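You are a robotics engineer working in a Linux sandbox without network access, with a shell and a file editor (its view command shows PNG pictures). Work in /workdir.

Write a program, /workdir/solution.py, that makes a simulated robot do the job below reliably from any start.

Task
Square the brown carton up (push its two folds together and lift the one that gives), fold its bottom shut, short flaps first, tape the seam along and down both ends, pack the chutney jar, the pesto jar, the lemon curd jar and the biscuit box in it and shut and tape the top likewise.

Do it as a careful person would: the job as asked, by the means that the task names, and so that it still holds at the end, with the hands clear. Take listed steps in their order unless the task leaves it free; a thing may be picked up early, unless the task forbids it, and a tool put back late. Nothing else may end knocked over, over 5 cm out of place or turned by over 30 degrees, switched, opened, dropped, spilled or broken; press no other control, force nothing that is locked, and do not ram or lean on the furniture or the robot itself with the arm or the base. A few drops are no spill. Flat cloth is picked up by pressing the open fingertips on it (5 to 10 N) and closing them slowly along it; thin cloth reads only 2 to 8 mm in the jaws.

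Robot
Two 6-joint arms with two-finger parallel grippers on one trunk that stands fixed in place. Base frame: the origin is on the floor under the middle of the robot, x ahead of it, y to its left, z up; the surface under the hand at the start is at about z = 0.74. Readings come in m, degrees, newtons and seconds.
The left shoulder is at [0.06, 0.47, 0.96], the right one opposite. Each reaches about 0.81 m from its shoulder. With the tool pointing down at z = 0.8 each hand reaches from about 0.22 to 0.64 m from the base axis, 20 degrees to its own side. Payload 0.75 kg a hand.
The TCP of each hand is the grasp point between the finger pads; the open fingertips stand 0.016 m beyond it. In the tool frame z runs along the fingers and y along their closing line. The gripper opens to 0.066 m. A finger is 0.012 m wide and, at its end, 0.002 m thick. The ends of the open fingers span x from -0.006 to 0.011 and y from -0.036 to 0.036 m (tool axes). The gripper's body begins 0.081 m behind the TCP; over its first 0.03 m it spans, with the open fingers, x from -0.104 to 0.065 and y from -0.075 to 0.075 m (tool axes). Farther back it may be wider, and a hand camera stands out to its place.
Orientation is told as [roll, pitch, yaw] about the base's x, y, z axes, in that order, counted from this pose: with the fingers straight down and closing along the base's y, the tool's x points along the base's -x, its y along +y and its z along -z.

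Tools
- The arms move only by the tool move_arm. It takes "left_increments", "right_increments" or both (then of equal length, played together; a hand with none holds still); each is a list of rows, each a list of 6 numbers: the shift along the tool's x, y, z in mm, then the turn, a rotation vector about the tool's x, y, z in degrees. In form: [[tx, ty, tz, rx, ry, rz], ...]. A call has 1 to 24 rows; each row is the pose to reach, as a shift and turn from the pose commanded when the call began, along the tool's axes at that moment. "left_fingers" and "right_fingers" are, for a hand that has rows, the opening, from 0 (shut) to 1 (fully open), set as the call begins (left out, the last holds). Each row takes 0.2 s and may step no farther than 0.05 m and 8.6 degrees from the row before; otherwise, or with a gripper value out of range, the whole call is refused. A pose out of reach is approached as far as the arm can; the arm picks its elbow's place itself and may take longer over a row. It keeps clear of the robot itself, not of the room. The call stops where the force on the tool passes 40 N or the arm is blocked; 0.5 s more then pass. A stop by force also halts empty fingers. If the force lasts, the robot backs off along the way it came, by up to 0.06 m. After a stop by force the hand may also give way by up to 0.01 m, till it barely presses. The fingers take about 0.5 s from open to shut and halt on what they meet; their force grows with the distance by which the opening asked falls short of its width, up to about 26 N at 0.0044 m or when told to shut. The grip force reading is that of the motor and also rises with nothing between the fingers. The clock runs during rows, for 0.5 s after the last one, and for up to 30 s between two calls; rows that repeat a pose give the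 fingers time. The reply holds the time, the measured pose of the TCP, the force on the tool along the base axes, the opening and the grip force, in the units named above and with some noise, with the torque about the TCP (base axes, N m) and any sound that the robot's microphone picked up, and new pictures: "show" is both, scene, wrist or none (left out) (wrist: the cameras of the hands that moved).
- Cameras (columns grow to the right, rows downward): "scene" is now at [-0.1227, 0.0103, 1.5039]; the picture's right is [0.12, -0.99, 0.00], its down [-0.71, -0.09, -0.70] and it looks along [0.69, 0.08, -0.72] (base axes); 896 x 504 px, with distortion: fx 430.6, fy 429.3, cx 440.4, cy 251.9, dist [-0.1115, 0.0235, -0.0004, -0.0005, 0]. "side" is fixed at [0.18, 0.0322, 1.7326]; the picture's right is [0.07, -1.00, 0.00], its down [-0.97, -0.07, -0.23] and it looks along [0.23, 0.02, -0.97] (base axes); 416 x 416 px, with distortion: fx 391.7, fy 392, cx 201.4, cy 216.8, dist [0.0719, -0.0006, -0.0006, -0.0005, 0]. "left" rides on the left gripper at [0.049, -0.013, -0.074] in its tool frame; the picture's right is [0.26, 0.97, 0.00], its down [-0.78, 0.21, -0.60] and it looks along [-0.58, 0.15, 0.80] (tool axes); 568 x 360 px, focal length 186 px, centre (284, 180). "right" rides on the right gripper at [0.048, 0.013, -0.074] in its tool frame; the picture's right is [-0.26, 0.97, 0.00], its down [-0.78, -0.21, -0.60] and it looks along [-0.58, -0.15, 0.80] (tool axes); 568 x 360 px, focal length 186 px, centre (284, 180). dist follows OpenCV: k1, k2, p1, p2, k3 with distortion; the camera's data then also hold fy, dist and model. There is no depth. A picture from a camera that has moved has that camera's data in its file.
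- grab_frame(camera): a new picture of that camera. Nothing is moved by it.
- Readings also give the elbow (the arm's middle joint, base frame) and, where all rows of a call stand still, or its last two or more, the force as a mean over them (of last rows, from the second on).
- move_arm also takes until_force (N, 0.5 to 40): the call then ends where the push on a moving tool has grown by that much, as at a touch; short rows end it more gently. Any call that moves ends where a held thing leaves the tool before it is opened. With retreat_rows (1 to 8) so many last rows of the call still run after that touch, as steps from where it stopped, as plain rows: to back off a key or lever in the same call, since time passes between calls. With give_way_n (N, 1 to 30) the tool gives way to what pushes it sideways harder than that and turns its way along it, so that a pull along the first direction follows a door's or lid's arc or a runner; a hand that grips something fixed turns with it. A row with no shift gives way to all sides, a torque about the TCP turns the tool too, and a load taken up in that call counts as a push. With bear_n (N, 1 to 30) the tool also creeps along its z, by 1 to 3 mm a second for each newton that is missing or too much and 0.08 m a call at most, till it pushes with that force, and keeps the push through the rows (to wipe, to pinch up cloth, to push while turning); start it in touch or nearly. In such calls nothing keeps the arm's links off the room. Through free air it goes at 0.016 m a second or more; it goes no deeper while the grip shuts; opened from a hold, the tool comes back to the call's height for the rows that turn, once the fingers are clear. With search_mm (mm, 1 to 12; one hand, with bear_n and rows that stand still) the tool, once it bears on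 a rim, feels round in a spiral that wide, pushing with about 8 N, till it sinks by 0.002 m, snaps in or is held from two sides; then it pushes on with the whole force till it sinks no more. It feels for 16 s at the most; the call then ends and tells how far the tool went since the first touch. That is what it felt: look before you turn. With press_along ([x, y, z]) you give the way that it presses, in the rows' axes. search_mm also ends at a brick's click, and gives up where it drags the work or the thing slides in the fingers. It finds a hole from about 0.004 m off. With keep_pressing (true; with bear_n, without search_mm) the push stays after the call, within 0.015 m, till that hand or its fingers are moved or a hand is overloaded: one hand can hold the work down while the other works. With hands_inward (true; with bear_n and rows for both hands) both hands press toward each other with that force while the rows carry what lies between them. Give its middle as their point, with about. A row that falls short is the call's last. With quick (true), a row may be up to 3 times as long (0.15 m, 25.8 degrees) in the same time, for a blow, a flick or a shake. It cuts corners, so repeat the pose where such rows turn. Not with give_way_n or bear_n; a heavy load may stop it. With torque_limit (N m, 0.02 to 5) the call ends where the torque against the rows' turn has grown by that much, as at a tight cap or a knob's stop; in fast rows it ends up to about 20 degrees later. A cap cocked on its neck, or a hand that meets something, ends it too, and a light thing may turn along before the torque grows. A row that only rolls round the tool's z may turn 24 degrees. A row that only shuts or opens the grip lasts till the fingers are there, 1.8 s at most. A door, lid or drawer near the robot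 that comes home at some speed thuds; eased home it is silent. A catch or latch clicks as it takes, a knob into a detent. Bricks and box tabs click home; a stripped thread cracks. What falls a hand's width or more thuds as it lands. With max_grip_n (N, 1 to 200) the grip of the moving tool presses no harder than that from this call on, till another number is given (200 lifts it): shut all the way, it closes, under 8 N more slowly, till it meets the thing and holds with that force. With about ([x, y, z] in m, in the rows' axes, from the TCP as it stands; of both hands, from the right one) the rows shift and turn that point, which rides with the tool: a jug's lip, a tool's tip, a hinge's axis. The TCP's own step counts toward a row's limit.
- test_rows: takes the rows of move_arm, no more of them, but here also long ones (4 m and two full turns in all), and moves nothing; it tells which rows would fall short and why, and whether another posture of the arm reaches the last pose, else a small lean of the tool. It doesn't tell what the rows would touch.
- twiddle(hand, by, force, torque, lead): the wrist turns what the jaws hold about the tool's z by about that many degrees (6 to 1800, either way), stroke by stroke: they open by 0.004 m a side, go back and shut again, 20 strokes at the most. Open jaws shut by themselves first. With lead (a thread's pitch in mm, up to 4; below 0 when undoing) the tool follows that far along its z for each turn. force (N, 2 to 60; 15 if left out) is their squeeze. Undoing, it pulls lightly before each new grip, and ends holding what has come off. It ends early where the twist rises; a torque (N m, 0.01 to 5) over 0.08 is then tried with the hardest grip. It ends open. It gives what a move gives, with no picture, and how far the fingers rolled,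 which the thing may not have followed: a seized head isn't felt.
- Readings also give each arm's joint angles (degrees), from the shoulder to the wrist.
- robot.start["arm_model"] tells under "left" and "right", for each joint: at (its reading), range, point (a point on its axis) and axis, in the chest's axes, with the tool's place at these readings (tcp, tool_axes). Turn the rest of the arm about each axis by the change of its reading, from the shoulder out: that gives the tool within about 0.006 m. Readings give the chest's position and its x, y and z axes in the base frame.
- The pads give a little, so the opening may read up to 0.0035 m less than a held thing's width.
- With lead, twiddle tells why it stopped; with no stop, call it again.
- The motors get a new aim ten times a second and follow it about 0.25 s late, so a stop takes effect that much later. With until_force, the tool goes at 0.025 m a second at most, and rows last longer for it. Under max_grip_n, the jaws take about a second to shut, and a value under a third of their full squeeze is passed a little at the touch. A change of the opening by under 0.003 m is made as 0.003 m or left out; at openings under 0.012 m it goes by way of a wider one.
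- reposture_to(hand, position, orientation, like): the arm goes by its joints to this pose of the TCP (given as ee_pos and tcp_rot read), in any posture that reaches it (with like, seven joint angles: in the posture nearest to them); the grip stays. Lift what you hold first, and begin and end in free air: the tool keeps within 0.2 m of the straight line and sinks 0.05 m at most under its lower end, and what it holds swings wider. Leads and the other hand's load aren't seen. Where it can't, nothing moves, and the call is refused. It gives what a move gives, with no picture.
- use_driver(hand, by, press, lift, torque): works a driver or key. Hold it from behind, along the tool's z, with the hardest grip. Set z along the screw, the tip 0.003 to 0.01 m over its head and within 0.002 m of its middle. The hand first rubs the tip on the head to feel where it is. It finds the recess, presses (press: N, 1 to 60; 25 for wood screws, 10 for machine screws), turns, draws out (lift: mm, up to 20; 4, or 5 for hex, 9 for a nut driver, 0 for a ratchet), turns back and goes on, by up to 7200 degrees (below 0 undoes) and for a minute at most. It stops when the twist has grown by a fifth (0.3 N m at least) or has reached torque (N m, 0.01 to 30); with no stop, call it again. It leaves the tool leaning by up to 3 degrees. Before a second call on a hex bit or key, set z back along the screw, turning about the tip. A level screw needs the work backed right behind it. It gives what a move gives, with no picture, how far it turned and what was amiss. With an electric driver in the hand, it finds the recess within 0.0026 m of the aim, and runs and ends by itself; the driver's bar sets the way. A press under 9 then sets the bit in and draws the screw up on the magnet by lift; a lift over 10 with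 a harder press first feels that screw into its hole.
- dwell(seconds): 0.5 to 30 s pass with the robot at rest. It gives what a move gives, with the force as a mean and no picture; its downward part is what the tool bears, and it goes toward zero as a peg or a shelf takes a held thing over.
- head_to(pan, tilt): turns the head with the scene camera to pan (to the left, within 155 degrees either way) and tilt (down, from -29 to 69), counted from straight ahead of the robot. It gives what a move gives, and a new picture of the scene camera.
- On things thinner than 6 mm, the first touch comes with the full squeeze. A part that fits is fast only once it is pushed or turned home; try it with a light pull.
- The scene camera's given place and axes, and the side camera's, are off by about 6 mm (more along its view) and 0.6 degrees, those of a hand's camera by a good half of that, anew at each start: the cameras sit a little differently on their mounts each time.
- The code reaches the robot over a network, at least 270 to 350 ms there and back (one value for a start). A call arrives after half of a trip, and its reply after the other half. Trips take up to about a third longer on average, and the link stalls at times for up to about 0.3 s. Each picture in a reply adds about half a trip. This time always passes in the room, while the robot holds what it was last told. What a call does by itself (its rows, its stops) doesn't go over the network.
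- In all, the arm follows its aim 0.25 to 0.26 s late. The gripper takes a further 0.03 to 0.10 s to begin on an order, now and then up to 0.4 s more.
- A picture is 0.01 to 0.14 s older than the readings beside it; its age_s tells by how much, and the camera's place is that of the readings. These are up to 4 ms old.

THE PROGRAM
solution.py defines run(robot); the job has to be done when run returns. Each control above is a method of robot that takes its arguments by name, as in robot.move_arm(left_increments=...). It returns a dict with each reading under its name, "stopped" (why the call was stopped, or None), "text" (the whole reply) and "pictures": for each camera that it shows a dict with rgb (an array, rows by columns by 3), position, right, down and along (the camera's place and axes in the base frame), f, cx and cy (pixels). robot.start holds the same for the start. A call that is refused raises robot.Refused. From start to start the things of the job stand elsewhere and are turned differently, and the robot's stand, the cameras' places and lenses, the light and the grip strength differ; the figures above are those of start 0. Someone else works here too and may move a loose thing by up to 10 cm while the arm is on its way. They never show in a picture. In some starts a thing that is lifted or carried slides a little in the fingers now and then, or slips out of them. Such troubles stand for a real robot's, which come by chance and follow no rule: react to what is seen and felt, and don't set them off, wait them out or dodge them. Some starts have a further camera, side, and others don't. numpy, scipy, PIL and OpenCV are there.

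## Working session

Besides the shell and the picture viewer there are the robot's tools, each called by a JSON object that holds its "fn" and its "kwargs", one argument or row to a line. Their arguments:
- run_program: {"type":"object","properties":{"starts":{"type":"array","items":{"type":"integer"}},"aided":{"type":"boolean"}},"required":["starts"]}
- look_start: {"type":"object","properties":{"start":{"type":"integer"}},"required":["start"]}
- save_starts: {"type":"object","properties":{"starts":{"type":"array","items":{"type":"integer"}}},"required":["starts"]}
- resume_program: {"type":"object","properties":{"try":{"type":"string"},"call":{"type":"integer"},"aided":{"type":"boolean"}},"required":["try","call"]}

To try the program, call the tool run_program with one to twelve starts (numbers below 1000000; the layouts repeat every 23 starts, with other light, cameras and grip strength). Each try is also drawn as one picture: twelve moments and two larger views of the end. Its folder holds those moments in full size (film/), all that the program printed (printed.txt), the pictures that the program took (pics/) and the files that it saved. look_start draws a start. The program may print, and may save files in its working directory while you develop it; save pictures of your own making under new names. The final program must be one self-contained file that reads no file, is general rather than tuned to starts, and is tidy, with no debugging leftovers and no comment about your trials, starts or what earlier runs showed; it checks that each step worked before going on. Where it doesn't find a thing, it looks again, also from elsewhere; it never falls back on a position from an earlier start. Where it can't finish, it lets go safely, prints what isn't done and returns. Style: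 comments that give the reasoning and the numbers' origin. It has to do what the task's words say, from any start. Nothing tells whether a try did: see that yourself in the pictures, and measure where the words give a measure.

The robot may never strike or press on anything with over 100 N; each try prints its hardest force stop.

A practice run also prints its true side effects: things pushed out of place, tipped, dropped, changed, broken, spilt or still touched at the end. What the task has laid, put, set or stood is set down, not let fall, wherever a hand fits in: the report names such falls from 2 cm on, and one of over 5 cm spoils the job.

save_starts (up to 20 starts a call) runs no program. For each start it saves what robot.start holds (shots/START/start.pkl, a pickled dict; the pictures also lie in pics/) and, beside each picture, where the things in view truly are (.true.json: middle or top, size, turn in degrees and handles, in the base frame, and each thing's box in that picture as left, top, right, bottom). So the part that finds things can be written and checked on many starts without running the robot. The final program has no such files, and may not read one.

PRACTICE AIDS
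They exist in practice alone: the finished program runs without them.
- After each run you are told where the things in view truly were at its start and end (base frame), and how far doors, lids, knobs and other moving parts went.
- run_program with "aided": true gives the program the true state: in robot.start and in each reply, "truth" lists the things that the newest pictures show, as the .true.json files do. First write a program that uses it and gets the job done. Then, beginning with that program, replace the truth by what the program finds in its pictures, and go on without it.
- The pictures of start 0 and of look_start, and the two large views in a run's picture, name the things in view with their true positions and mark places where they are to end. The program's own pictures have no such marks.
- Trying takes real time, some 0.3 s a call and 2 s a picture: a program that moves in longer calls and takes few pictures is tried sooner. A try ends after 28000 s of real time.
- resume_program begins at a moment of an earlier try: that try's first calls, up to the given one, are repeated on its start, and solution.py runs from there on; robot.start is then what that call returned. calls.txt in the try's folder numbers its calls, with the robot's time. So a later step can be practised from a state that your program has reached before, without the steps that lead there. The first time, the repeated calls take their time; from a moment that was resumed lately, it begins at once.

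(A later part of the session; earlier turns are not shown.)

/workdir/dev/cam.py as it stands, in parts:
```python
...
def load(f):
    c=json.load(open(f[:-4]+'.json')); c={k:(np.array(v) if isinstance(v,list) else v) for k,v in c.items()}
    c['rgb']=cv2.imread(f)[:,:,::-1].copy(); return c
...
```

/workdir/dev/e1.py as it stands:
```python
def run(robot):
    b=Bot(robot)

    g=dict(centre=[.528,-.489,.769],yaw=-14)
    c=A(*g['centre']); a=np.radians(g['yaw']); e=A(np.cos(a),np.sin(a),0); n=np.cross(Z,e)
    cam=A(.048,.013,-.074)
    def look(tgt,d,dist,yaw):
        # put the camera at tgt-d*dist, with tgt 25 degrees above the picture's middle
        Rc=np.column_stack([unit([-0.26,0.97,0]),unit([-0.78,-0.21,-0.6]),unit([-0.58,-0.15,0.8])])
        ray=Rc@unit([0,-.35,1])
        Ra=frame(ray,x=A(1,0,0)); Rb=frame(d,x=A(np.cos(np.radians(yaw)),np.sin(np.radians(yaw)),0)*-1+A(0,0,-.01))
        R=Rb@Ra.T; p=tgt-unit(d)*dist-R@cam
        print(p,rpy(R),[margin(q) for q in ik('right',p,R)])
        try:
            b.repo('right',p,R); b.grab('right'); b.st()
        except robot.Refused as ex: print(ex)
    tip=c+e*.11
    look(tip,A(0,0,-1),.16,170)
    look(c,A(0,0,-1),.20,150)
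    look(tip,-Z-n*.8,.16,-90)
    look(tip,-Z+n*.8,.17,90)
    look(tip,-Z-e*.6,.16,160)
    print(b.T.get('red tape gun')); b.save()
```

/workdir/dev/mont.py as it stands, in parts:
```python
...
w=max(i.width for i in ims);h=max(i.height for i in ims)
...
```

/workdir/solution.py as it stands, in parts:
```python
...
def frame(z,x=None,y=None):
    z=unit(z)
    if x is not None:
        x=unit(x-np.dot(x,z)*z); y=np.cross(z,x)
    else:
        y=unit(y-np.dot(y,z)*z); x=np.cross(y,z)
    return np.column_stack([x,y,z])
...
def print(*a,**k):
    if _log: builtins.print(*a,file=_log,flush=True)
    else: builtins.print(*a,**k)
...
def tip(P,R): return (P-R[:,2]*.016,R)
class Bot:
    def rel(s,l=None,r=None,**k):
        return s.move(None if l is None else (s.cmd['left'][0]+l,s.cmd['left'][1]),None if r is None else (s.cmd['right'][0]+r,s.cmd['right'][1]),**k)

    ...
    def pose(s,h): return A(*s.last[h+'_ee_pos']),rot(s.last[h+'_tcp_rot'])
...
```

```bash
cd /workdir; mkdir -p src
cat > src/a_core.py <<'EOF'
import warnings

import cv2
import numpy as np
from scipy import ndimage, optimize
from scipy.spatial.transform import Rotation

warnings.filterwarnings("ignore", message="Gimbal lock")


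class Failed(Exception):
    """A step did not work and cannot be repeated to any purpose."""


# ----------------------------------------------------------------------------
# Geometry.  A pose is a pair (position, rotation matrix) in the base frame.
# ----------------------------------------------------------------------------
X, Y, Z = np.eye(3)
FINGERS_DOWN = np.diag([-1.0, 1.0, -1.0])


def vec(*parts):
    return np.array(parts, float)


def unit(v):
    return np.asarray(v, float) / np.linalg.norm(v)


def flat(v):
    return np.asarray(v, float) * (1, 1, 0)


def heading(degrees):
    return vec(np.cos(np.radians(degrees)), np.sin(np.radians(degrees)), 0)


def bearing(v):
    return float(np.degrees(np.arctan2(v[1], v[0])))


def wrap(degrees, period=360):
    return (degrees + period / 2) % period - period / 2


def turn(axis, degrees):
    return Rotation.from_rotvec(unit(axis) * np.radians(degrees)).as_matrix()


def rotvec(matrix):
    return np.degrees(Rotation.from_matrix(matrix).as_rotvec())


def tool_axes(along, back):
    """Tool frame whose fingers point `along` and whose x (the camera's side) is nearest to `back`."""
    z = unit(along)
    x = unit(back - (back @ z) * z)
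    return np.column_stack([x, np.cross(z, x), z])


def leaning(toward, tilt):
    """Fingers `tilt` degrees up from straight down toward a level direction, camera below."""
    s, c = np.sin(np.radians(tilt)), np.cos(np.radians(tilt))
    return tool_axes(toward * s - Z * c, -toward * c - Z * s)


TIP = 0.016  # the fingertips stand this far beyond the TCP


def tips_at(point, axes):
    return point - axes[:, 2] * TIP, axes


# ----------------------------------------------------------------------------
# The arms.  Link lengths and joint ranges are those of robot.start["arm_model"].
# ----------------------------------------------------------------------------
UPPER_ARM = vec(0.05955, 0, 0.3)
FOREARM, HAND = 0.3, 0.1998
RANGES = np.array([[-175, 175], [-104, 70], [2, 178], [-175, 175], [-105, 126], [-175, 175]], float)
# A moving joint trails its command by its friction over its stiffness (degrees).
FRICTION_LAG = vec(0.15, 0.55, 0.5, 0.25, 0.25, 0.25)


class Arm:
    """Kinematics of one arm, and the command that brings its soft joints to a wanted pose."""

    def __init__(self, name):
        self.name = name
        self.sign = 1 if name == "right" else -1
        self.shoulder = vec(0.06, -0.47 * self.sign, 0.96)

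    def read(self, reply):
        name = self.name
        axes = Rotation.from_euler("xyz", reply[name + "_tcp_rot"], degrees=True).as_matrix()
        self.pose = vec(*reply[name + "_ee_pos"]), axes @ FINGERS_DOWN
        self.joints = np.delete(vec(*reply[name + "_joint angles"]), 2)
        self.force = vec(*reply[name + "_wrist_force"])
        self.gap = reply[name + "_finger_gap"]

    def take_stock(self):
        """After a stop the robot's command is the measured pose."""
        self.goal = self.sent = self.pose
        self.goal_joints = self.joints
        self.lean = np.zeros(6)
        self.trim = np.zeros(6)

    def chain(self, q):
        """Elbow, wrist and tool pose at these joint angles."""
        axes = turn(Z, self.sign * q[0]) @ turn(Y, q[1])
        elbow = self.shoulder + axes @ UPPER_ARM
        axes = axes @ turn(Y, q[2] - 90)
        wrist = elbow + axes[:, 0] * FOREARM
        axes = axes @ turn(X, self.sign * q[3]) @ turn(Y, q[4]) @ turn(X, self.sign * q[5])
        return elbow, wrist, (wrist + axes[:, 0] * HAND, axes[:, ::-1] * (-1, 1, 1))

    def postures(self, pose):
        """The two elbow-up solutions (wrist plain, wrist flipped), or none when out of reach."""
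        position, axes = pose
        wrist = position - axes[:, 2] * HAND - self.shoulder
        upper, span, out = np.linalg.norm(UPPER_ARM), np.linalg.norm(wrist), np.hypot(*wrist[:2])
        cosine = (upper ** 2 + span ** 2 - FOREARM ** 2) / (2 * upper * span)
        if abs(cosine) > 1:
            return []
        rise = np.arctan2(wrist[2], out) + np.arccos(cosine)
        slope = np.degrees(np.arctan2(wrist[2] - upper * np.sin(rise), out - upper * np.cos(rise)))
        shoulder = 90 - np.degrees(rise + np.arctan2(UPPER_ARM[0], UPPER_ARM[2]))
        forearm = turn(Z, bearing(wrist)) @ turn(Y, -slope)
        a, b, c = Rotation.from_matrix(forearm.T @ (axes * (-1, 1, 1))[:, ::-1]).as_euler("XYX", degrees=True)
        arm = self.sign * bearing(wrist), shoulder, 90 - slope - shoulder
        return [vec(*arm, self.sign * a, b, self.sign * c),
                vec(*arm, wrap(self.sign * a + 180), -b, wrap(self.sign * c + 180))]

    def nearest(self, pose, q):
        """The posture that a continuous motion from q takes; rolls may run past their ranges."""
        found = [q + wrap(p - q) for p in self.postures(pose)]
        return min(found, key=lambda p: np.abs(p - q).sum()) if found else None

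    def aim(self, pose, fade=True):
        """Make `pose` the goal and return the command for it: goal plus sag plus friction lag."""
        q = self.nearest(pose, self.goal_joints)
        if q is None or room(q) < 0:
            raise Failed(f"the {self.name} arm cannot reach {np.round(pose[0], 3)}")
        self.lean = np.clip(self.lean + (q - self.goal_joints) / 0.2, -1, 1)
        if fade:  # a correction only holds near the place where it was measured
            self.trim = self.trim * np.exp(-np.linalg.norm(pose[0] - self.goal[0]) / 0.15)
        self.goal, self.goal_joints = pose, q
        out = np.linalg.norm(flat(pose[0] - pose[1][:, 2] * HAND / 2 - self.shoulder))
        sag = vec(0, -0.15 - 1.6 * out, -0.5, 0, 0, 0)  # degrees that gravity pulls the joints along
        return self.chain(np.clip(q + sag + self.lean * FRICTION_LAG + self.trim, *RANGES.T))[2]

    @property
    def lag(self):
        """How far the tool has stayed behind its goal: about 2 mm in free air, more against a thing."""
        return self.goal[0] - self.pose[0]

    @property
    def tips(self):
        return self.pose[0] + self.pose[1][:, 2] * TIP

    def shifted(self, by):
        return self.goal[0] + by, self.goal[1]


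def room(q):
    """Degrees left to the nearest joint limit."""
    return float(np.minimum(q - RANGES[:, 0], RANGES[:, 1] - q).min())


def between(start, end, count):
    swing = Rotation.from_matrix(start[1].T @ end[1]).as_rotvec()
    return [(start[0] + (end[0] - start[0]) * t, start[1] @ Rotation.from_rotvec(swing * t).as_matrix())
            for t in np.arange(1, count + 1) / count]


def increment(base, pose):
    return [*map(float, base[1].T @ (pose[0] - base[0]) * 1000), *map(float, rotvec(base[1].T @ pose[1]))]


class Body:
    """Both arms, moved by poses in the base frame."""

    def __init__(self, robot):
        self.robot = robot
        self.left, self.right = self.arms = Arm("left"), Arm("right")
        for arm in self.arms:
            arm.read(robot.start)
            arm.take_stock()

    def call(self, name, **arguments):
        reply = getattr(self.robot, name)(**arguments)
        if "left_ee_pos" in reply:
            for arm in self.arms:
                arm.read(reply)
        return reply

    def move(self, paths, step=0.03, swing=6.0, fingers=None, rest=0, **options):
        """Play {arm: pose or list of poses} together.  Returns why the robot stopped, or None.

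        step (m) and swing (degrees) limit a row of 0.2 s; rest adds rows that stand still.
        """
        fingers = fingers or {}
        paths = {arm: [path] if isinstance(path, tuple) else list(path) for arm, path in paths.items()}
        for arm in fingers:
            paths.setdefault(arm, [arm.goal])
        rows = {arm: [] for arm in paths}
        for i in range(max(map(len, paths.values()))):
            ends = {arm: path[min(i, len(path) - 1)] for arm, path in paths.items()}
            count = max(max(np.linalg.norm(end[0] - arm.goal[0]) / step,
                            np.linalg.norm(rotvec(arm.goal[1].T @ end[1])) / swing) for arm, end in ends.items())
            for arm, end in ends.items():
                rows[arm] += [arm.aim(pose) for pose in between(arm.goal, end, max(1, int(np.ceil(count - 1e-6))))]
        return self.send({arm: poses + poses[-1:] * rest for arm, poses in rows.items()}, fingers, **options)

    def send(self, rows, fingers=None, **options):
        for first in range(0, len(next(iter(rows.values()))), 24):
            arguments = dict(options)
            for arm, poses in rows.items():
                batch = poses[first:first + 24]
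                arguments[arm.name + "_increments"] = [increment(arm.sent, pose) for pose in batch]
                arm.sent = batch[-1]
                if fingers and arm in fingers and first == 0:
                    arguments[arm.name + "_fingers"] = float(fingers[arm])
            stopped = self.call("move_arm", **arguments)["stopped"]
            if stopped:
                for arm in rows:
                    arm.take_stock()
                return stopped
        return None

    def settle(self, *arms):
        """In free air: take out what the readings show to be left of the error."""
        rows = {}
        for arm in arms:
            error = arm.goal_joints - arm.nearest(arm.pose, arm.goal_joints)
            error[3:] *= abs(arm.goal_joints[4]) > 12  # a straight wrist's rolls are ill-defined
            lean = np.clip(arm.lean + error / 0.2, -1, 1)
            arm.lean, arm.trim = lean, np.clip(arm.trim + 0.8 * error, -2.5, 2.5)
            rows[arm] = [arm.aim(arm.goal)]
        return self.send(rows)

    def place(self, paths, **options):
        """Move through free air and settle."""
        return self.move(paths, **options) or self.settle(*paths)

    def grip(self, fingers, **options):
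        return self.move({}, fingers=fingers, rest=3, **options)

    def travel(self, targets, **options):
        """Go by the joints to {arm: joint angles}; the caller sees to it that the way is free."""
        count = max(np.max(np.abs(q - arm.goal_joints) / (3.5, 3, 4, 5, 4, 6)) for arm, q in targets.items())
        shares = np.linspace(0, 1, int(count) + 2)[1:]
        return self.move({arm: [arm.chain(arm.goal_joints + (q - arm.goal_joints) * t)[2] for t in shares]
                          for arm, q in targets.items()}, step=0.045, swing=7.5, **options)

    def feel(self, ways, reach, lag=0.004, step=0.004):
        """Advance {arm: direction} in steps till each arm trails by `lag`, so touches something.

        The force readings carry up to 15 N of friction, while the pose readings are steady.
        Returns the arms that touched within `reach`.
        """
        ways, touched = dict(ways), []
        for _ in range(int(np.ceil(reach / step))):
            stopped = self.move({arm: arm.shifted(way * step) for arm, way in ways.items()})
            for arm in [arm for arm, way in ways.items() if stopped or arm.lag @ way > lag]:
                touched.append(arm)
                del ways[arm]
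            if not ways:
                break
        return touched
EOF
cat > dev/hooks.py <<'EOF'

# ======================= development hooks =======================
import builtins,pickle,os,glob,time as _time
np.set_printoptions(precision=4, suppress=True, linewidth=200)
_log=open('log.txt','a') if os.path.exists('.link') else None
def log(*a):
    builtins.print(*a,file=_log,flush=True) if _log else builtins.print(*a)
A=vec
_Body=Body
class Body(_Body):
    def __init__(s,robot,resume=None):
        _Body.__init__(s,robot); s.n=0; s.T={}; s.hist={}; s.note(robot.start); s.extra={}
        if resume:
            run,n=resume; H=pickle.load(open(glob.glob('/workdir/runs/%s*/hist.pkl'%run)[0],'rb'))
            s.n=n; s.hist={k:v for k,v in H.items() if k<=n}; st=pickle.loads(H[n])
            for a in s.arms:
                if n and 'left_ee_pos' in robot.start: a.__dict__.update({k:v for k,v in st[a.name].items() if k not in('pose','joints','force','gap')})
                else: a.__dict__.update(st[a.name])
            s.T=st['T']; s.extra=st['extra']
    def note(s,r):
        for t in r.get('truth') or []: s.T[t['name']]=dict(t,at=s.n)
        if r.get('stopped'): log('STOPPED',s.n,r['stopped'][:110])
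        ex=[l for l in r['text'].split('\n') if l and not l.startswith(('left_','right_','chest','head pan','time_s','taken','left joints allow','right joints allow','stops so far','stopped in'))]
        if ex: log('  [%d]'%s.n,' | '.join(ex))
    def call(s,name,**k):
        r=_Body.call(s,name,**k); s.n+=1; s.note(r); return r
    def mark(s,tag=''):
        s.hist[s.n]=pickle.dumps(dict(left=s.left.__dict__,right=s.right.__dict__,T=s.T,extra=s.extra)); pickle.dump(s.hist,open('hist.pkl','wb')); log('== MARK',tag,s.n)
    def grab(s,*cams):
        for c in cams: r=s.call('grab_frame',camera=c)
        return r['pictures'][cams[-1]]
    def st(s,tag='',arms=None):
        log(tag,'#%d'%s.n,*['%s tip%s lag%s F%s g%.4f'%(a.name[0],a.tips.round(3),(a.lag*1000).round(0),a.force.round(0),a.gap) for a in arms or s.arms])
    def ang(s,tag='',cam='scene'):
        if cam: s.grab(cam)
        o=[]
        for n,t in sorted(s.T.items()):
            if 'now' in t and t['at']>=s.n-1: o.append('%s=%.0f'%(''.join(w[0] for w in n.split()[2:]) if 'flap' not in n else n.split()[2][:2]+n.split()[3][0].upper(),t['now']))
        c=s.T.get('brown carton',{})
        log(tag,'#%d'%s.n,' '.join(o),'| c',c.get('centre'),c.get('yaw'),c.get('tilt'),'' if c.get('at',0)>=s.n-1 else 'old')
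    def repo(s,arm,pose,flip=0):
        q=arm.postures(pose)[flip]; arm.goal_joints=q; arm.lean*=0; arm.trim*=0; p,R=arm.sent=arm.aim(pose)
        return s.call('reposture_to',hand=arm.name,position=list(map(float,p)),orientation=list(map(float,Rotation.from_matrix(R@FINGERS_DOWN).as_euler('xyz',degrees=True))),like=list(map(float,np.insert(q,2,0))))
def flat_frame(T):
    i=T['brown carton inside']; u=heading(i['yaw']); v=np.cross(Z,u)
    o=A(*i['top'])+v*.0445; o[2]=.74
    return o,u,v
EOF
cat > mk.sh <<'EOF'
#!/bin/bash
cd /workdir; cat src/*.py dev/hooks.py "$@" > solution.py; python3 -m py_compile solution.py
EOF
cat > dev/e2.py <<'EOF'
def run(robot):
    b=Body(robot); o,u,v=flat_frame(b.T); L,R=b.arms
    RL=leaning(u,20); RR=leaning(-u,40)
    Apt=o-u*.1; B=o+u*.1; C=o+u*.25
    b.repo(L,tips_at(Apt-u*.025+Z*.12,RL)); b.repo(R,tips_at(C+u*.025+Z*.12,RR))
    b.move({L:tips_at(Apt-u*.02+Z*.016,RL),R:tips_at(C+u*.02+Z*.016,RR)},fingers={L:0,R:0}); b.st('above')
    b.settle(L,R); b.st('settled')
    b.feel({L:-Z,R:-Z},.03); b.st('down')
    b.move({a:(a.goal[0]+Z*(a.pose[0][2]-a.goal[0][2]+.0015),a.goal[1]) for a in b.arms}); b.st('up')
    for i in range(7):
        d=.01 if i==0 else .004
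        b.move({L:L.shifted(u*d),R:R.shifted(-u*d)}); b.st('in')
    b.ang(); b.mark()
    p0=R.goal[0].copy(); 
    for a in (5,10,20,35,50,70,90):
        t=np.radians(a); 
        b.move({R:(p0+(.15*np.cos(t)-.15)*u+Z*(.15*np.sin(t)-.015*a/90),RR)},step=.015); b.st(a); b.ang()
    b.mark()
    b.move({R:R.shifted(u*.05)}); b.ang('released')
    b.call('dwell',seconds=10); b.ang('later')
EOF
./mk.sh dev/e2.py
```

```text
(no output)
```

{"fn": "run_program", "kwargs": {
  "starts": [0],
  "aided": true
}}

```text
start 0: the program ran to its end; ended at 49 s after 36 calls; force stops 0; side effects: none; picture: runs/011_start0/film.png
truly, at the start (base frame, m): brown carton middle [0.358, 0.006, 0.742], turned -72.0 degrees; chutney jar middle [0.684, 0.192, 0.778], turned 73.0 degrees; brown carton inside top [0.316, -0.008, 0.818], turned -72.0 degrees; pesto jar middle [0.605, 0.204, 0.778], turned 82.0 degrees; lemon curd jar middle [0.526, 0.217, 0.778], turned 91.0 degrees; biscuit box middle [0.447, 0.229, 0.774], turned 81.0 degrees; brown carton back bottom flap middle [0.319, -0.164, 0.751], turned to 0.0 degrees (shut 90.0, open 0.0); brown carton back wall middle [0.404, -0.137, 0.751], turned to 178.0 degrees (shut 90.0, open 0.0); brown carton front bottom flap middle [0.274, -0.021, 0.742], turned to 0.0 degrees (shut 90.0, open 0.0); brown carton left bottom flap middle [0.27, 0.004, 0.748], turned to 0.0 degrees (shut 90.0, open 0.0); brown carton left wall middle [0.351, 0.03, 0.748], turned to 2.0 degrees (shut 90.0, open 0.0); brown carton back top flap middle [0.488, -0.11, 0.751], turned to 0.0 degrees (shut 90.0, open 0.0); brown carton front top flap middle [0.443, 0.033, 0.742], turned to 0.0 degrees (shut 90.0, open 0.0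); brown carton left top flap middle [0.432, 0.055, 0.748], turned to 0.0 degrees (shut 90.0, open 0.0); pantry tray middle [0.558, 0.212, 0.746], turned 81.0 degrees
truly, at the end (base frame, m): brown carton middle [0.374, 0.0, 0.742], turned -68.0 degrees; chutney jar middle [0.684, 0.192, 0.778], turned 73.0 degrees; brown carton inside top [0.332, -0.017, 0.818], turned -68.0 degrees; pesto jar middle [0.605, 0.204, 0.778], turned 82.0 degrees; lemon curd jar middle [0.526, 0.217, 0.778], turned 91.0 degrees; biscuit box middle [0.447, 0.229, 0.774], turned 81.0 degrees; brown carton left wall middle [0.362, 0.029, 0.773], turned to 21.5 degrees (shut 90.0, open 0.0); brown carton left top flap middle [0.441, 0.06, 0.773], turned to -0.0 degrees (shut 90.0, open 0.0); brown carton left bottom flap middle [0.283, -0.003, 0.773], turned to -0.0 degrees (shut 90.0, open 0.0); brown carton back wall middle [0.426, -0.129, 0.801], turned to 158.5 degrees (shut 90.0, open 0.0); brown carton right wall middle [0.437, -0.158, 0.769], turned to 21.5 degrees (shut 90.0, open 0.0); brown carton front top flap middle [0.456, 0.033, 0.742], turned to 0.2 degrees (shut 90.0, open 0.0); brown carton front bottom flap middle [0.291, -0.033, 0.742], turned to 1.1 degrees (shut 90.0, open 0.0); brown carton back top flap middle [0.508, -0.096, 0.801], turned to 0.0 degrees (shut 90.0, open 0.0); brown carton back bottom flap middle [0.343, -0.163, 0.801], turned to 0.0 degrees (shut 90.0, open 0.0); brown carton right top flap middle [0.516, -0.126, 0.769], turned to -0.0 degrees (shut 90.0, open 0.0)
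truly, parts that move: brown carton back bottom flap turns from 90 (shut) to 0 (open) degrees: 0 at the start, 0 to 0 on the way, 0 at the end; brown carton back wall turns from 90 (shut) to 0 (open) degrees: 178 at the start, 114.7 to 178 on the way, 158.5 at the end; brown carton front bottom flap turns from 90 (shut) to 0 (open) degrees: 0 at the start, 0 to 1.1 on the way, 1.1 at the end; brown carton left bottom flap turns from 90 (shut) to 0 (open) degrees: 0 at the start, 0 to 0 on the way, -0 at the end; brown carton left wall turns from 90 (shut) to 0 (open) degrees: 2 at the start, 2 to 65.3 on the way, 21.5 at the end; brown carton back top flap turns from 90 (shut) to 0 (open) degrees: 0 at the start, 0 to 0 on the way, 0 at the end; brown carton front top flap turns from 90 (shut) to 0 (open) degrees: 0 at the start, 0 to 0.2 on the way, 0.2 at the end; brown carton left top flap turns from 90 (shut) to 0 (open) degrees: 0 at the start, 0 to 0 on the way, -0 at the end
```

```bash
cd /workdir; ./L; dev/mont.py last scene 1 5 340,170,660,420 1:
```

```text
/workdir/runs/011_start0/ 00:14
above #3 l tip[0.32  0.121 0.756] lag[ 2. -1.  0.] F[-2.  3.  3.] g0.0000 r tip[ 0.443 -0.251  0.756] lag[-1. -0. -0.] F[-5. -2.  2.] g0.0000
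settled #4 l tip[0.321 0.119 0.756] lag[0. 1. 0.] F[-1.  2.  3.] g0.0000 r tip[ 0.444 -0.251  0.756] lag[-2. -0.  0.] F[ 0. -0.  0.] g0.0000
down #9 l tip[0.322 0.119 0.743] lag[-0.  1. -7.] F[-12.  17.  27.] g0.0000 r tip[ 0.443 -0.251  0.751] lag[-2. -0. -7.] F[-9. -6. 17.] g0.0000
up #10 l tip[0.321 0.119 0.744] lag[1. 1. 1.] F[ 1. -3. -5.] g0.0000 r tip[ 0.442 -0.251  0.751] lag[-1. -0.  1.] F[ 8.  1. -5.] g0.0000
in #11 l tip[0.327 0.109 0.746] lag[-2.  1. -1.] F[-4.  5.  2.] g0.0000 r tip[ 0.442 -0.249  0.751] lag[-3.  7.  1.] F[ 8. -2. -1.] g0.0000
in #12 l tip[0.327 0.106 0.746] lag[-1.  1. -1.] F[-4.  5.  4.] g0.0000 r tip[ 0.438 -0.239  0.751] lag[-0.  1.  1.] F[ 6.  1. -3.] g0.0000
in #13 l tip[0.329 0.102 0.746] lag[-2.  1. -1.] F[-4.  5.  2.] g0.0000 r tip[ 0.437 -0.237  0.751] lag[-1.  3.  1.] F[ 7. -0. -1.] g0.0000
in #14 l tip[0.33  0.1   0.745] lag[-2. -1. -0.] F[-6.  8.  3.] g0.0000 r tip[ 0.437 -0.235  0.751] lag[-2.  5.  1.] F[ 7. -1. -4.] g0.0000
in #15 l tip[0.33  0.1   0.744] lag[-1. -4.  1.] F[-7. 12.  4.] g0.0000 r tip[ 0.44  -0.234  0.752] lag[-6.  8.  0.] F[ 8. -3. -1.] g0.0000
in #16 l tip[0.332 0.1   0.743] lag[-1. -8.  1.] F[-8. 15.  7.] g0.0000 r tip[ 0.441 -0.235  0.752] lag[-9. 12.  0.] F[ 7. -5.  0.] g0.0000
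in #17 l tip[0.334 0.098 0.743] lag[ -2. -10.   1.] F[-10.  19.  10.] g0.0000 r tip[ 0.444 -0.236  0.752] lag[-12.  18.   0.] F[ 8. -7.  0.] g0.0000
 #18 baB=0 baT=0 bw=178 frB=0 frT=0 leB=0 leT=0 lw=2 | c [0.361, 0.003, 0.742] -73.0 0 
== MARK  18
5 #19 l tip[0.335 0.097 0.743] lag[-3. -9.  1.] F[-8. 15.  7.] g0.0000 r tip[ 0.441 -0.238  0.759] lag[-10.  20.   6.] F[ 9. -6. -5.] g0.0000
 #20 baB=0 baT=0 bw=178 frB=0 frT=0 leB=0 leT=0 lw=2 | c [0.362, 0.002, 0.744] -73.0 1 
10 #21 l tip[0.335 0.096 0.743] lag[-3. -8.  1.] F[-7. 15.  8.] g0.0000 r tip[ 0.442 -0.238  0.77 ] lag[-11.  22.   7.] F[ 8. -7. -6.] g0.0000
 #22 baB=0 baT=0 bw=178 frB=0 frT=0 leB=0 leT=0 lw=2 | c [0.362, 0.002, 0.747] -73.0 3 
20 #23 l tip[0.335 0.096 0.743] lag[-4. -8.  1.] F[-8. 16.  8.] g0.0000 r tip[ 0.443 -0.236  0.794] lag[-14.  25.   6.] F[ 8. -8. -4.] g0.0000
 #24 baB=0 baT=0 bw=178 frB=0 frT=0 leB=0 leT=0 lw=2 | c [0.362, 0.002, 0.754] -73.0 7 
35 #25 l tip[0.335 0.096 0.743] lag[-4. -8.  1.] F[-8. 16.  9.] g0.0000 r tip[ 0.448 -0.227  0.83 ] lag[-24.  34.   3.] F[  4. -13.  -2.] g0.0000
 #26 baB=0 baT=0 bw=158 frB=0 frT=0 leB=0 leT=0 lw=22 riB=-0 | c [0.365, 0.001, 0.75] -72.0 5 
50 #27 l tip[0.336 0.096 0.743] lag[-4. -8.  1.] F[-7. 15.  9.] g0.0000 r tip[ 0.433 -0.188  0.862] lag[-18.  20.  -4.] F[ 2. -8.  2.] g0.0000
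 #28 baB=0 baT=-0 bw=129 frB=0 frT=0 leB=0 leT=-0 lw=51 riB=-0 | c [0.365, 0.0, 0.742] -72.0 0 
70 #29 l tip[0.336 0.096 0.743] lag[-4. -8.  1.] F[-11.  19.  12.] g0.0000 r tip[ 0.429 -0.156  0.884] lag[-27.  32.  -3.] F[  0. -14.  -0.] g0.0000
 #30 baB=0 baT=-0 bw=115 frB=0 frT=0 leB=0 leT=-0 lw=65 riB=-0 | c [0.366, -0.001, 0.743] -72.0 0 
STOPPED 31 stopped in row 4 (right hand): the arm was blocked (hand on something outside); the commanded pose is now the 
90 #31 l tip[0.336 0.096 0.743] lag[-4. -8.  1.] F[-1.  2.  1.] g0.0000 r tip[ 0.448 -0.155  0.88 ] lag[0. 0. 0.] F[6. 1. 0.] g0.0000
 #32 baB=0 baT=-0 bw=117 frB=1 frT=0 leB=0 leT=-0 lw=63 riB=-0 | c [0.373, 0.002, 0.742] -68.0 0 
== MARK  32
released #34 baB=0 baT=0 bw=158 frB=1 frT=0 leB=-0 leT=-0 lw=22 riB=-0 | c [0.374, 0.0, 0.742] -68.0 0 
later #36 baB=0 baT=0 bw=158 frB=1 frT=0 leB=-0 leT=-0 lw=22 riB=-0 | c [0.374, 0.0, 0.742] -68.0 0 
/workdir/runs/011_start0 10 (1600, 500)
```

View /workdir/v/m.png

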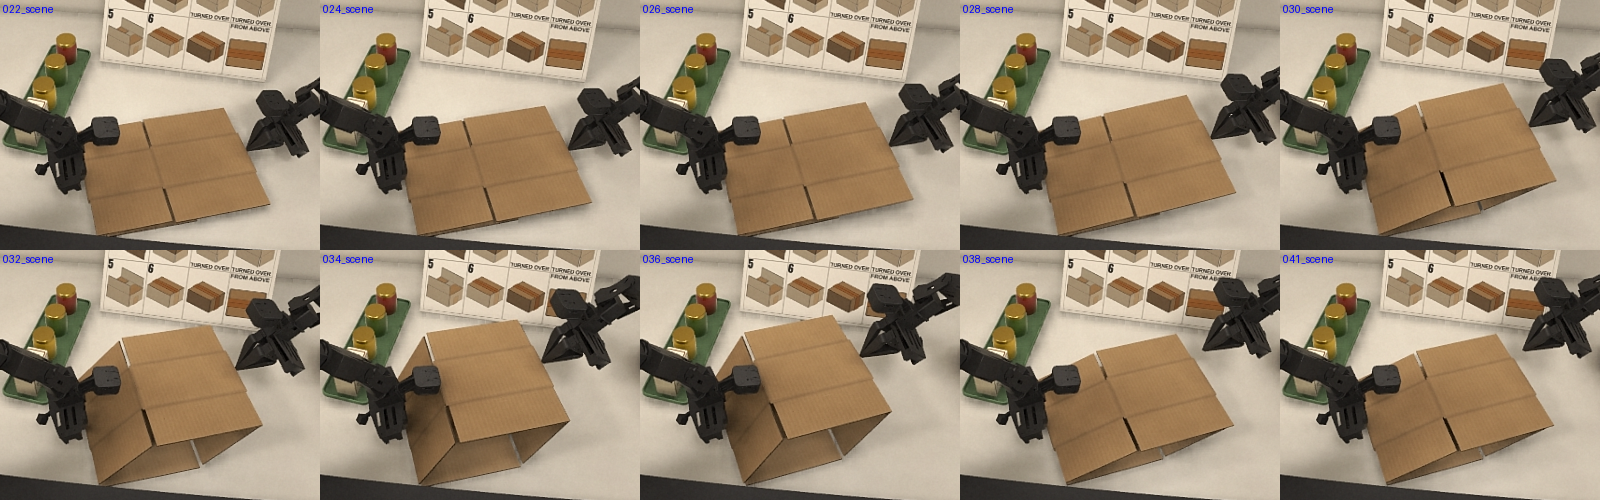

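```bash
cd /workdir
cat > dev/e4.py <<'EOF'
ROLLER=A(.180,.038,0)
def gunpose(P,T,phi):
    # roller centre at P, handle at phi degrees from the travel direction T
    z=np.cross(T,Z); e=-(T*np.cos(np.radians(phi))+Z*np.sin(np.radians(phi))); R=tool_axes(z,e)
    return P-R@ROLLER,R
def run(robot):
    b=Body(robot); o,u,v=flat_frame(b.T); L,R=b.arms
    c=A(.528,-.489,.769); e=heading(-14); n=np.cross(Z,e)
    g=c-e*.045-n*.012; Rg=tool_axes(-Z,e)
    log(R.postures((g,Rg)))
    b.repo(R,(g+Z*.15,Rg)); b.place({R:(g+Z*.06,Rg)}); b.grab('right')
    b.place({R:(g-Z*.003,Rg)}); b.st(); b.grip({R:0}); b.st('gripped')
    b.move({R:R.shifted(Z*.2)},step=.015); b.st('lifted'); b.call('head_to',pan=-20,tilt=40); log(b.T.get('red tape gun')); b.mark()
    P=o+u*.21+Z*.12
    q=R.postures(gunpose(P+u*.1+Z*.05,-u,70))[0]; log(R.goal_joints,q)
    b.travel({R:q}); b.place({R:gunpose(P,-u,70)}); b.st('upright'); b.grab('scene','side');  log(b.T.get('red tape gun'))
    RL=leaning(unit(flat(o-L.shoulder)),10)
    b.move({L:tips_at(o-u*.07-v*.08+Z*.03,RL)},fingers={L:0}); b.feel({L:-Z},.04); b.st('hold')
    b.place({R:gunpose(o+u*.21+Z*.045,-u,70)}); b.mark()
    for i in range(8):
        b.move({R:R.shifted(-Z*.004)}); b.st('down',[R])
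    b.grab('scene','right'); b.mark()
    for i in range(6):
        b.move({R:R.shifted(-u*.02)},step=.01); b.st('drag',[R])
        if i%2: b.grab('scene'); log(b.T.get('red tape gun'))
    b.mark()
    P=R.goal[0]+R.goal[1]@ROLLER
    for phi in (100,120,135,150):
        b.move({R:gunpose(P,-u,phi)},swing=3); b.st(phi,[R]); b.grab('scene')
    b.move({R:R.shifted(Z*.08)},step=.01); b.st('up'); b.grab('scene','side')
    log([k for k in b.T])
EOF
./mk.sh dev/e4.py
```

```text
(no output)
```

{"fn": "run_program", "kwargs": {
  "starts": [0],
  "aided": true
}}

```text
start 0: the program crashed; ended at 62 s after 41 calls; force stops 0; side effects: tape gun is still touched; picture: runs/012_start0/film.png
truly, at the start (base frame, m): brown carton middle [0.358, 0.006, 0.742], turned -72.0 degrees; chutney jar middle [0.684, 0.192, 0.778], turned 73.0 degrees; brown carton inside top [0.316, -0.008, 0.818], turned -72.0 degrees; pesto jar middle [0.605, 0.204, 0.778], turned 82.0 degrees; lemon curd jar middle [0.526, 0.217, 0.778], turned 91.0 degrees; biscuit box middle [0.447, 0.229, 0.774], turned 81.0 degrees; brown carton back bottom flap middle [0.319, -0.164, 0.751], turned to 0.0 degrees (shut 90.0, open 0.0); brown carton back wall middle [0.404, -0.137, 0.751], turned to 178.0 degrees (shut 90.0, open 0.0); brown carton front bottom flap middle [0.274, -0.021, 0.742], turned to 0.0 degrees (shut 90.0, open 0.0); brown carton left bottom flap middle [0.27, 0.004, 0.748], turned to 0.0 degrees (shut 90.0, open 0.0); brown carton left wall middle [0.351, 0.03, 0.748], turned to 2.0 degrees (shut 90.0, open 0.0); brown carton back top flap middle [0.488, -0.11, 0.751], turned to 0.0 degrees (shut 90.0, open 0.0); brown carton front top flap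 middle [0.443, 0.033, 0.742], turned to 0.0 degrees (shut 90.0, open 0.0); brown carton left top flap middle [0.432, 0.055, 0.748], turned to 0.0 degrees (shut 90.0, open 0.0); pantry tray middle [0.558, 0.212, 0.746], turned 81.0 degrees
truly, at the end (base frame, m): brown carton middle [0.358, 0.006, 0.742], turned -72.0 degrees; chutney jar middle [0.684, 0.192, 0.778], turned 73.0 degrees; brown carton inside top [0.316, -0.008, 0.819], turned -72.0 degrees; pesto jar middle [0.605, 0.204, 0.778], turned 82.0 degrees; lemon curd jar middle [0.526, 0.217, 0.778], turned 91.0 degrees; biscuit box middle [0.447, 0.229, 0.774], turned 81.0 degrees; brown carton left bottom flap middle [0.27, 0.004, 0.748], turned to 0.0 degrees (shut 90.0, open 0.0); red tape gun middle [0.427, -0.133, 0.866], turned 28.0 degrees; brown carton front bottom flap middle [0.274, -0.021, 0.742], turned to 0.0 degrees (shut 90.0, open 0.0); brown carton left wall middle [0.351, 0.03, 0.748], turned to 2.0 degrees (shut 90.0, open 0.0); brown carton back wall middle [0.404, -0.137, 0.751], turned to 178.0 degrees (shut 90.0, open 0.0); brown carton left top flap middle [0.432, 0.055, 0.748], turned to 0.0 degrees (shut 90.0, open 0.0); brown carton front top flap middle [0.443, 0.033, 0.742], turned to 0.0 degrees (shut 90.0, open 0.0); brown carton back bottom flap middle [0.319, -0.164, 0.751], turned to 0.0 degrees (shut 90.0, open 0.0); brown carton back top flap middle [0.488, -0.11, 0.751], turned to 0.5 degrees (shut 90.0, open 0.0); pantry tray middle [0.558, 0.212, 0.746], turned 81.0 degrees
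truly, parts that move: brown carton back bottom flap turns from 90 (shut) to 0 (open) degrees: 0 at the start, 0 to 0 on the way, 0 at the end; brown carton back wall turns from 90 (shut) to 0 (open) degrees: 178 at the start, 178 to 178 on the way, 178 at the end; brown carton front bottom flap turns from 90 (shut) to 0 (open) degrees: 0 at the start, 0 to 0 on the way, 0 at the end; brown carton left bottom flap turns from 90 (shut) to 0 (open) degrees: 0 at the start, 0 to 0 on the way, 0 at the end; brown carton left wall turns from 90 (shut) to 0 (open) degrees: 2 at the start, 2 to 2 on the way, 2 at the end; brown carton back top flap turns from 90 (shut) to 0 (open) degrees: 0 at the start, 0 to 0.5 on the way, 0.5 at the end; brown carton front top flap turns from 90 (shut) to 0 (open) degrees: 0 at the start, 0 to 0 on the way, 0 at the end; brown carton left top flap turns from 90 (shut) to 0 (open) degrees: 0 at the start, 0 to 0 on the way, 0 at the end
Traceback (most recent call last):
  File "solution.py", line 345, in run
    b.move({R:gunpose(P,-u,phi)},swing=3); b.st(phi,[R]); b.grab('scene')
    ~~~~~~^^^^^^^^^^^^^^^^^^^^^^^^^^^^^^^
  File "solution.py", line 211, in move
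    rows[arm] += [arm.aim(pose) for pose in between(arm.goal, end, max(1, int(np.ceil(count - 1e-6))))]
                  ~~~~~~~^^^^^^
  File "solution.py", line 142, in aim
    raise Failed(f"the {self.name} arm cannot reach {np.round(pose[0], 3)}")
<run_path>.Failed: the right arm cannot reach [ 0.41  -0.153  0.919]
```

```bash
cd /workdir; ./L; dev/mont.py last scene 1 4 250,80,700,400 1:
```

```text
/workdir/runs/012_start0/ 00:18
[array([  -2.6841,   32.2937,  102.936 ,    0.    ,   44.7703, -168.6841]), array([  -2.6841,   32.2937,  102.936 , -180.    ,  -44.7703,   11.3159])]
 #6 l tip[0.336 0.248 1.071] lag[ 0. -0. -1.] F[-1.  2. -2.] g0.0659 r tip[ 0.479 -0.489  0.748] lag[ 2. -1.  2.] F[-6.  0.  2.] g0.0659
gripped #7 l tip[0.336 0.248 1.071] lag[ 0. -0. -1.] F[-2.  1. -2.] g0.0659 r tip[ 0.479 -0.489  0.748] lag[ 2. -0.  2.] F[-5.  0.  3.] g0.0229
lifted #8 l tip[0.336 0.248 1.071] lag[ 0. -0. -1.] F[-2.  1. -1.] g0.0659 r tip[ 0.48  -0.489  0.942] lag[ 1. -1.  8.] F[  2.   0. -10.] g0.0218
{'name': 'red tape gun', 'centre': [0.529, -0.482, 0.928], 'size': [0.307, 0.125, 0.058], 'yaw': -13.0, 'tilt': 47, 'foot_top_z': [0.794, 1.061], 'handles': [[0.463, -0.485, 0.997]], 'at': 9
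== MARK  9
[  -2.6841   14.0061   89.6579    0.       76.336  -168.6841] [  36.2463  -11.4951  136.8773 -150.3442   39.2572  136.2088]
upright #14 l tip[0.337 0.248 1.071] lag[-0.  0.  0.] F[0. 0. 0.] g0.0659 r tip[ 0.43  -0.164  1.04 ] lag[ 0. -1.  2.] F[-4. -4. -2.] g0.0218
{'name': 'red tape gun', 'centre': [0.445, -0.176, 1.002], 'size': [0.307, 0.125, 0.058], 'yaw': 2.0, 'tilt': 133, 'foot_top_z': [0.862, 1.142], 'handles': [[0.367, -0.164, 1.055]], 'at': 16
hold #18 l tip[0.266 0.04  0.776] lag[ -5.   7. -10.] F[-1.  2.  3.] g0.0000 r tip[ 0.431 -0.163  1.041] lag[-1. -1.  1.] F[-2. -3. -4.] g0.0218
== MARK  20
down #21 r tip[ 0.43  -0.164  0.961] lag[ 0. -0.  2.] F[ 0.  1. -0.] g0.0218
down #22 r tip[ 0.43  -0.165  0.959] lag[0. 0. 1.] F[ 1.  2. -0.] g0.0218
down #23 r tip[ 0.43  -0.165  0.954] lag[0. 1. 2.] F[-0.  1.  1.] g0.0218
down #24 r tip[ 0.43  -0.165  0.95 ] lag[1. 1. 1.] F[1. 0. 0.] g0.0218
down #25 r tip[ 0.43  -0.166  0.946] lag[1. 1. 1.] F[-1. -1.  0.] g0.0218
down #26 r tip[ 0.43  -0.166  0.941] lag[1. 2. 2.] F[-0. -1. -0.] g0.0218
down #27 r tip[ 0.429 -0.165  0.937] lag[1. 1. 2.] F[-2. -3. -0.] g0.0218
down #28 r tip[ 0.43  -0.165  0.933] lag[1. 1. 2.] F[-3. -4.  1.] g0.0218
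== MARK  30
drag #31 r tip[ 0.424 -0.145  0.931] lag[-0. -1.  4.] F[-3. -4. -3.] g0.0218
drag #32 r tip[ 0.418 -0.127  0.933] lag[1. 1. 2.] F[-4. -5. -1.] g0.0218
{'name': 'red tape gun', 'centre': [0.431, -0.14, 0.892], 'size': [0.307, 0.125, 0.058], 'yaw': 2.0, 'tilt': 132, 'foot_top_z': [0.75, 1.034], 'handles': [[0.354, -0.127, 0.946]], 'at': 33}
drag #34 r tip[ 0.411 -0.108  0.932] lag[1. 0. 3.] F[-3. -6. -1.] g0.0218
drag #35 r tip[ 0.406 -0.089  0.932] lag[-0.  0.  3.] F[-2. -5. -0.] g0.0218
{'name': 'red tape gun', 'centre': [0.419, -0.101, 0.892], 'size': [0.307, 0.125, 0.058], 'yaw': 2.0, 'tilt': 132, 'foot_top_z': [0.75, 1.033], 'handles': [[0.342, -0.088, 0.946]], 'at': 36}
drag #37 r tip[ 0.399 -0.069  0.932] lag[ 0. -0.  3.] F[-3. -8. -0.] g0.0218
drag #38 r tip[ 0.402 -0.061  0.93 ] lag[-8. 10.  5.] F[ -2. -14.   0.] g0.0218
{'name': 'red tape gun', 'centre': [0.414, -0.074, 0.891], 'size': [0.307, 0.125, 0.058], 'yaw': 0.0, 'tilt': 132, 'foot_top_z': [0.749, 1.032], 'handles': [[0.337, -0.059, 0.945]], 'at': 39
== MARK  39
100 #40 r tip[ 0.421 -0.141  0.918] lag[1. 1. 6.] F[  3.   5. -12.] g0.0218
/workdir/runs/012_start0 7 (1800, 640)
```

View /workdir/v/m.png

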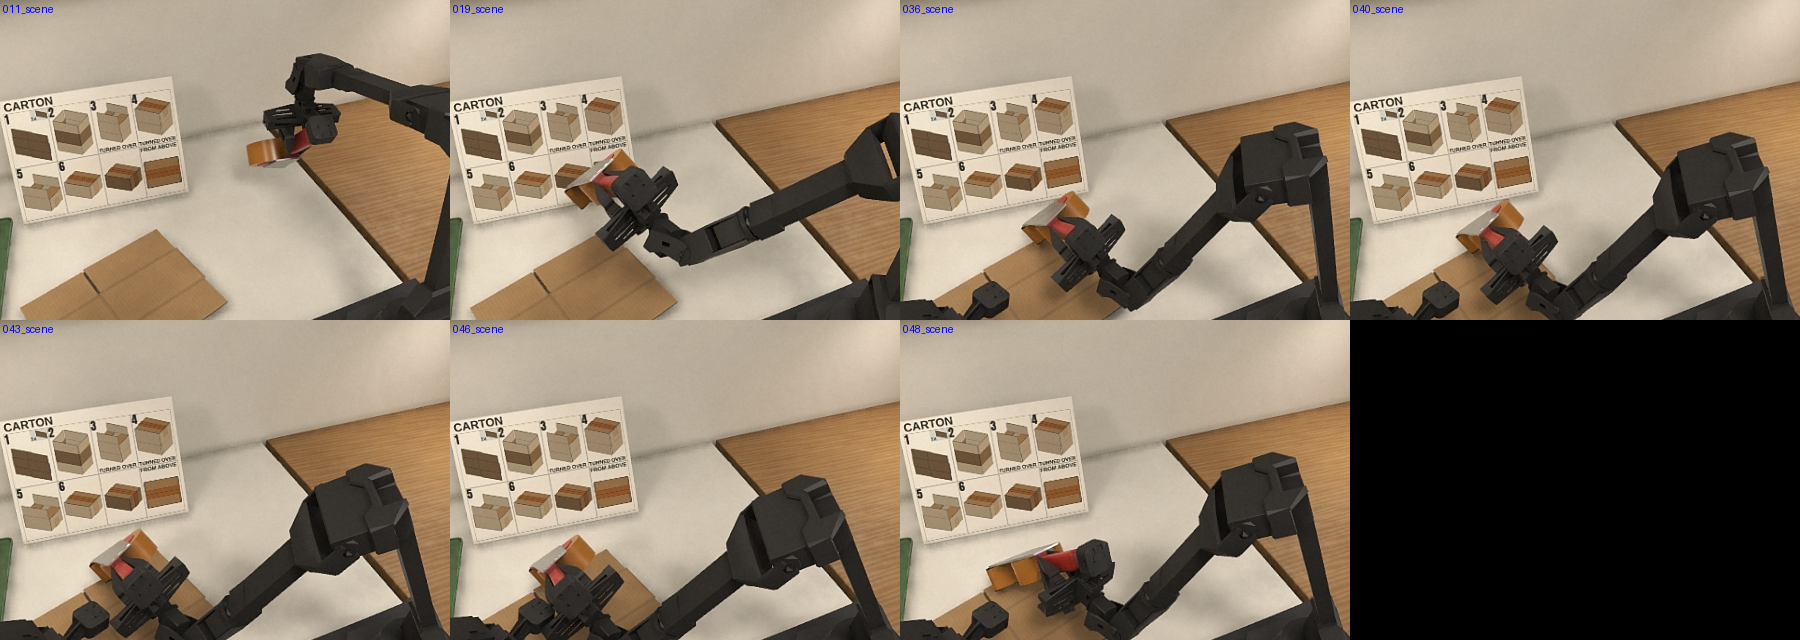

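```bash
cd /workdir
cat > dev/e4.py <<'EOF'
al=np.radians(47)
eT=A(np.cos(al),0,np.sin(al)); nT=A(0,-1,0); G=np.column_stack([eT,nT,np.cross(eT,nT)])
ROLLER=G@A(.194,-.0325,.013)
def gunpose(P,T,phi):
    zg=np.cross(Z,T); e=-(T*np.cos(np.radians(phi))+Z*np.sin(np.radians(phi))); R=np.column_stack([e,np.cross(zg,e),zg])@G.T
    return P-R@ROLLER,R
def gun(b,cam='side'):
    b.grab(cam); t=b.T.get('red tape gun'); R=b.right
    d=R.pose[1].T@(A(*t['centre'])-A(*t['handles'][0]))
    log('   gun',t['centre'],t['yaw'],t['tilt'],t['foot_top_z'],'ang %.1f'%np.degrees(np.arctan2(d[2],d[0])),'c in tool',(R.pose[1].T@(t['centre']-R.pose[0])).round(3),'old' if t['at']<b.n else '',{k:v for k,v in t.items() if k not in('name','centre','yaw','tilt','foot_top_z','handles','at','size','box')})
def run(robot):
    b=Body(robot,resume=('012',9)); o,u,v=flat_frame(b.T); L,R=b.arms
    T=heading(170); P=A(.47,-.13,.7525)
    qs=R.postures(gunpose(P+Z*.12-Y*.1,T,70)); log(R.goal_joints,qs)
    b.travel({R:qs[0]}); b.place({R:gunpose(P+Z*.06,T,70)}); b.st('upright'); b.call('head_to',pan=-10,tilt=50); gun(b,'scene')
    RL=leaning(unit(flat(o-L.shoulder)),15)
    b.move({L:tips_at(o-u*.05+Z*.10,RL)},fingers={L:0}); b.move({L:tips_at(o-u*.05+Z*.025,RL)});b.feel({L:-Z},.04); b.st('hold')
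    b.place({R:gunpose(P+Z*.03,T,70)}); b.mark()
    for i in range(8):
        b.move({R:R.shifted(-Z*.004)}); b.st('down',[R])
        if R.lag[2]<-.004: break
    gun(b,'scene'); b.grab('right'); b.mark()
    for i in range(6):
        b.move({R:R.shifted(T*.02)},step=.01); b.st('drag',[R])
        if i%2: gun(b,'scene')
    b.mark()
    P=R.goal[0]+R.goal[1]@ROLLER
    for phi in (100,120,135,150):
        b.move({R:gunpose(P,T,phi)},swing=3); b.st(phi,[R]); gun(b,'scene')
    b.move({R:R.shifted(Z*.08)},step=.01); b.st('up'); b.grab('scene','side')
    log([k for k in b.T])
EOF
./mk.sh dev/e4.py
```

```text
(no output)
```

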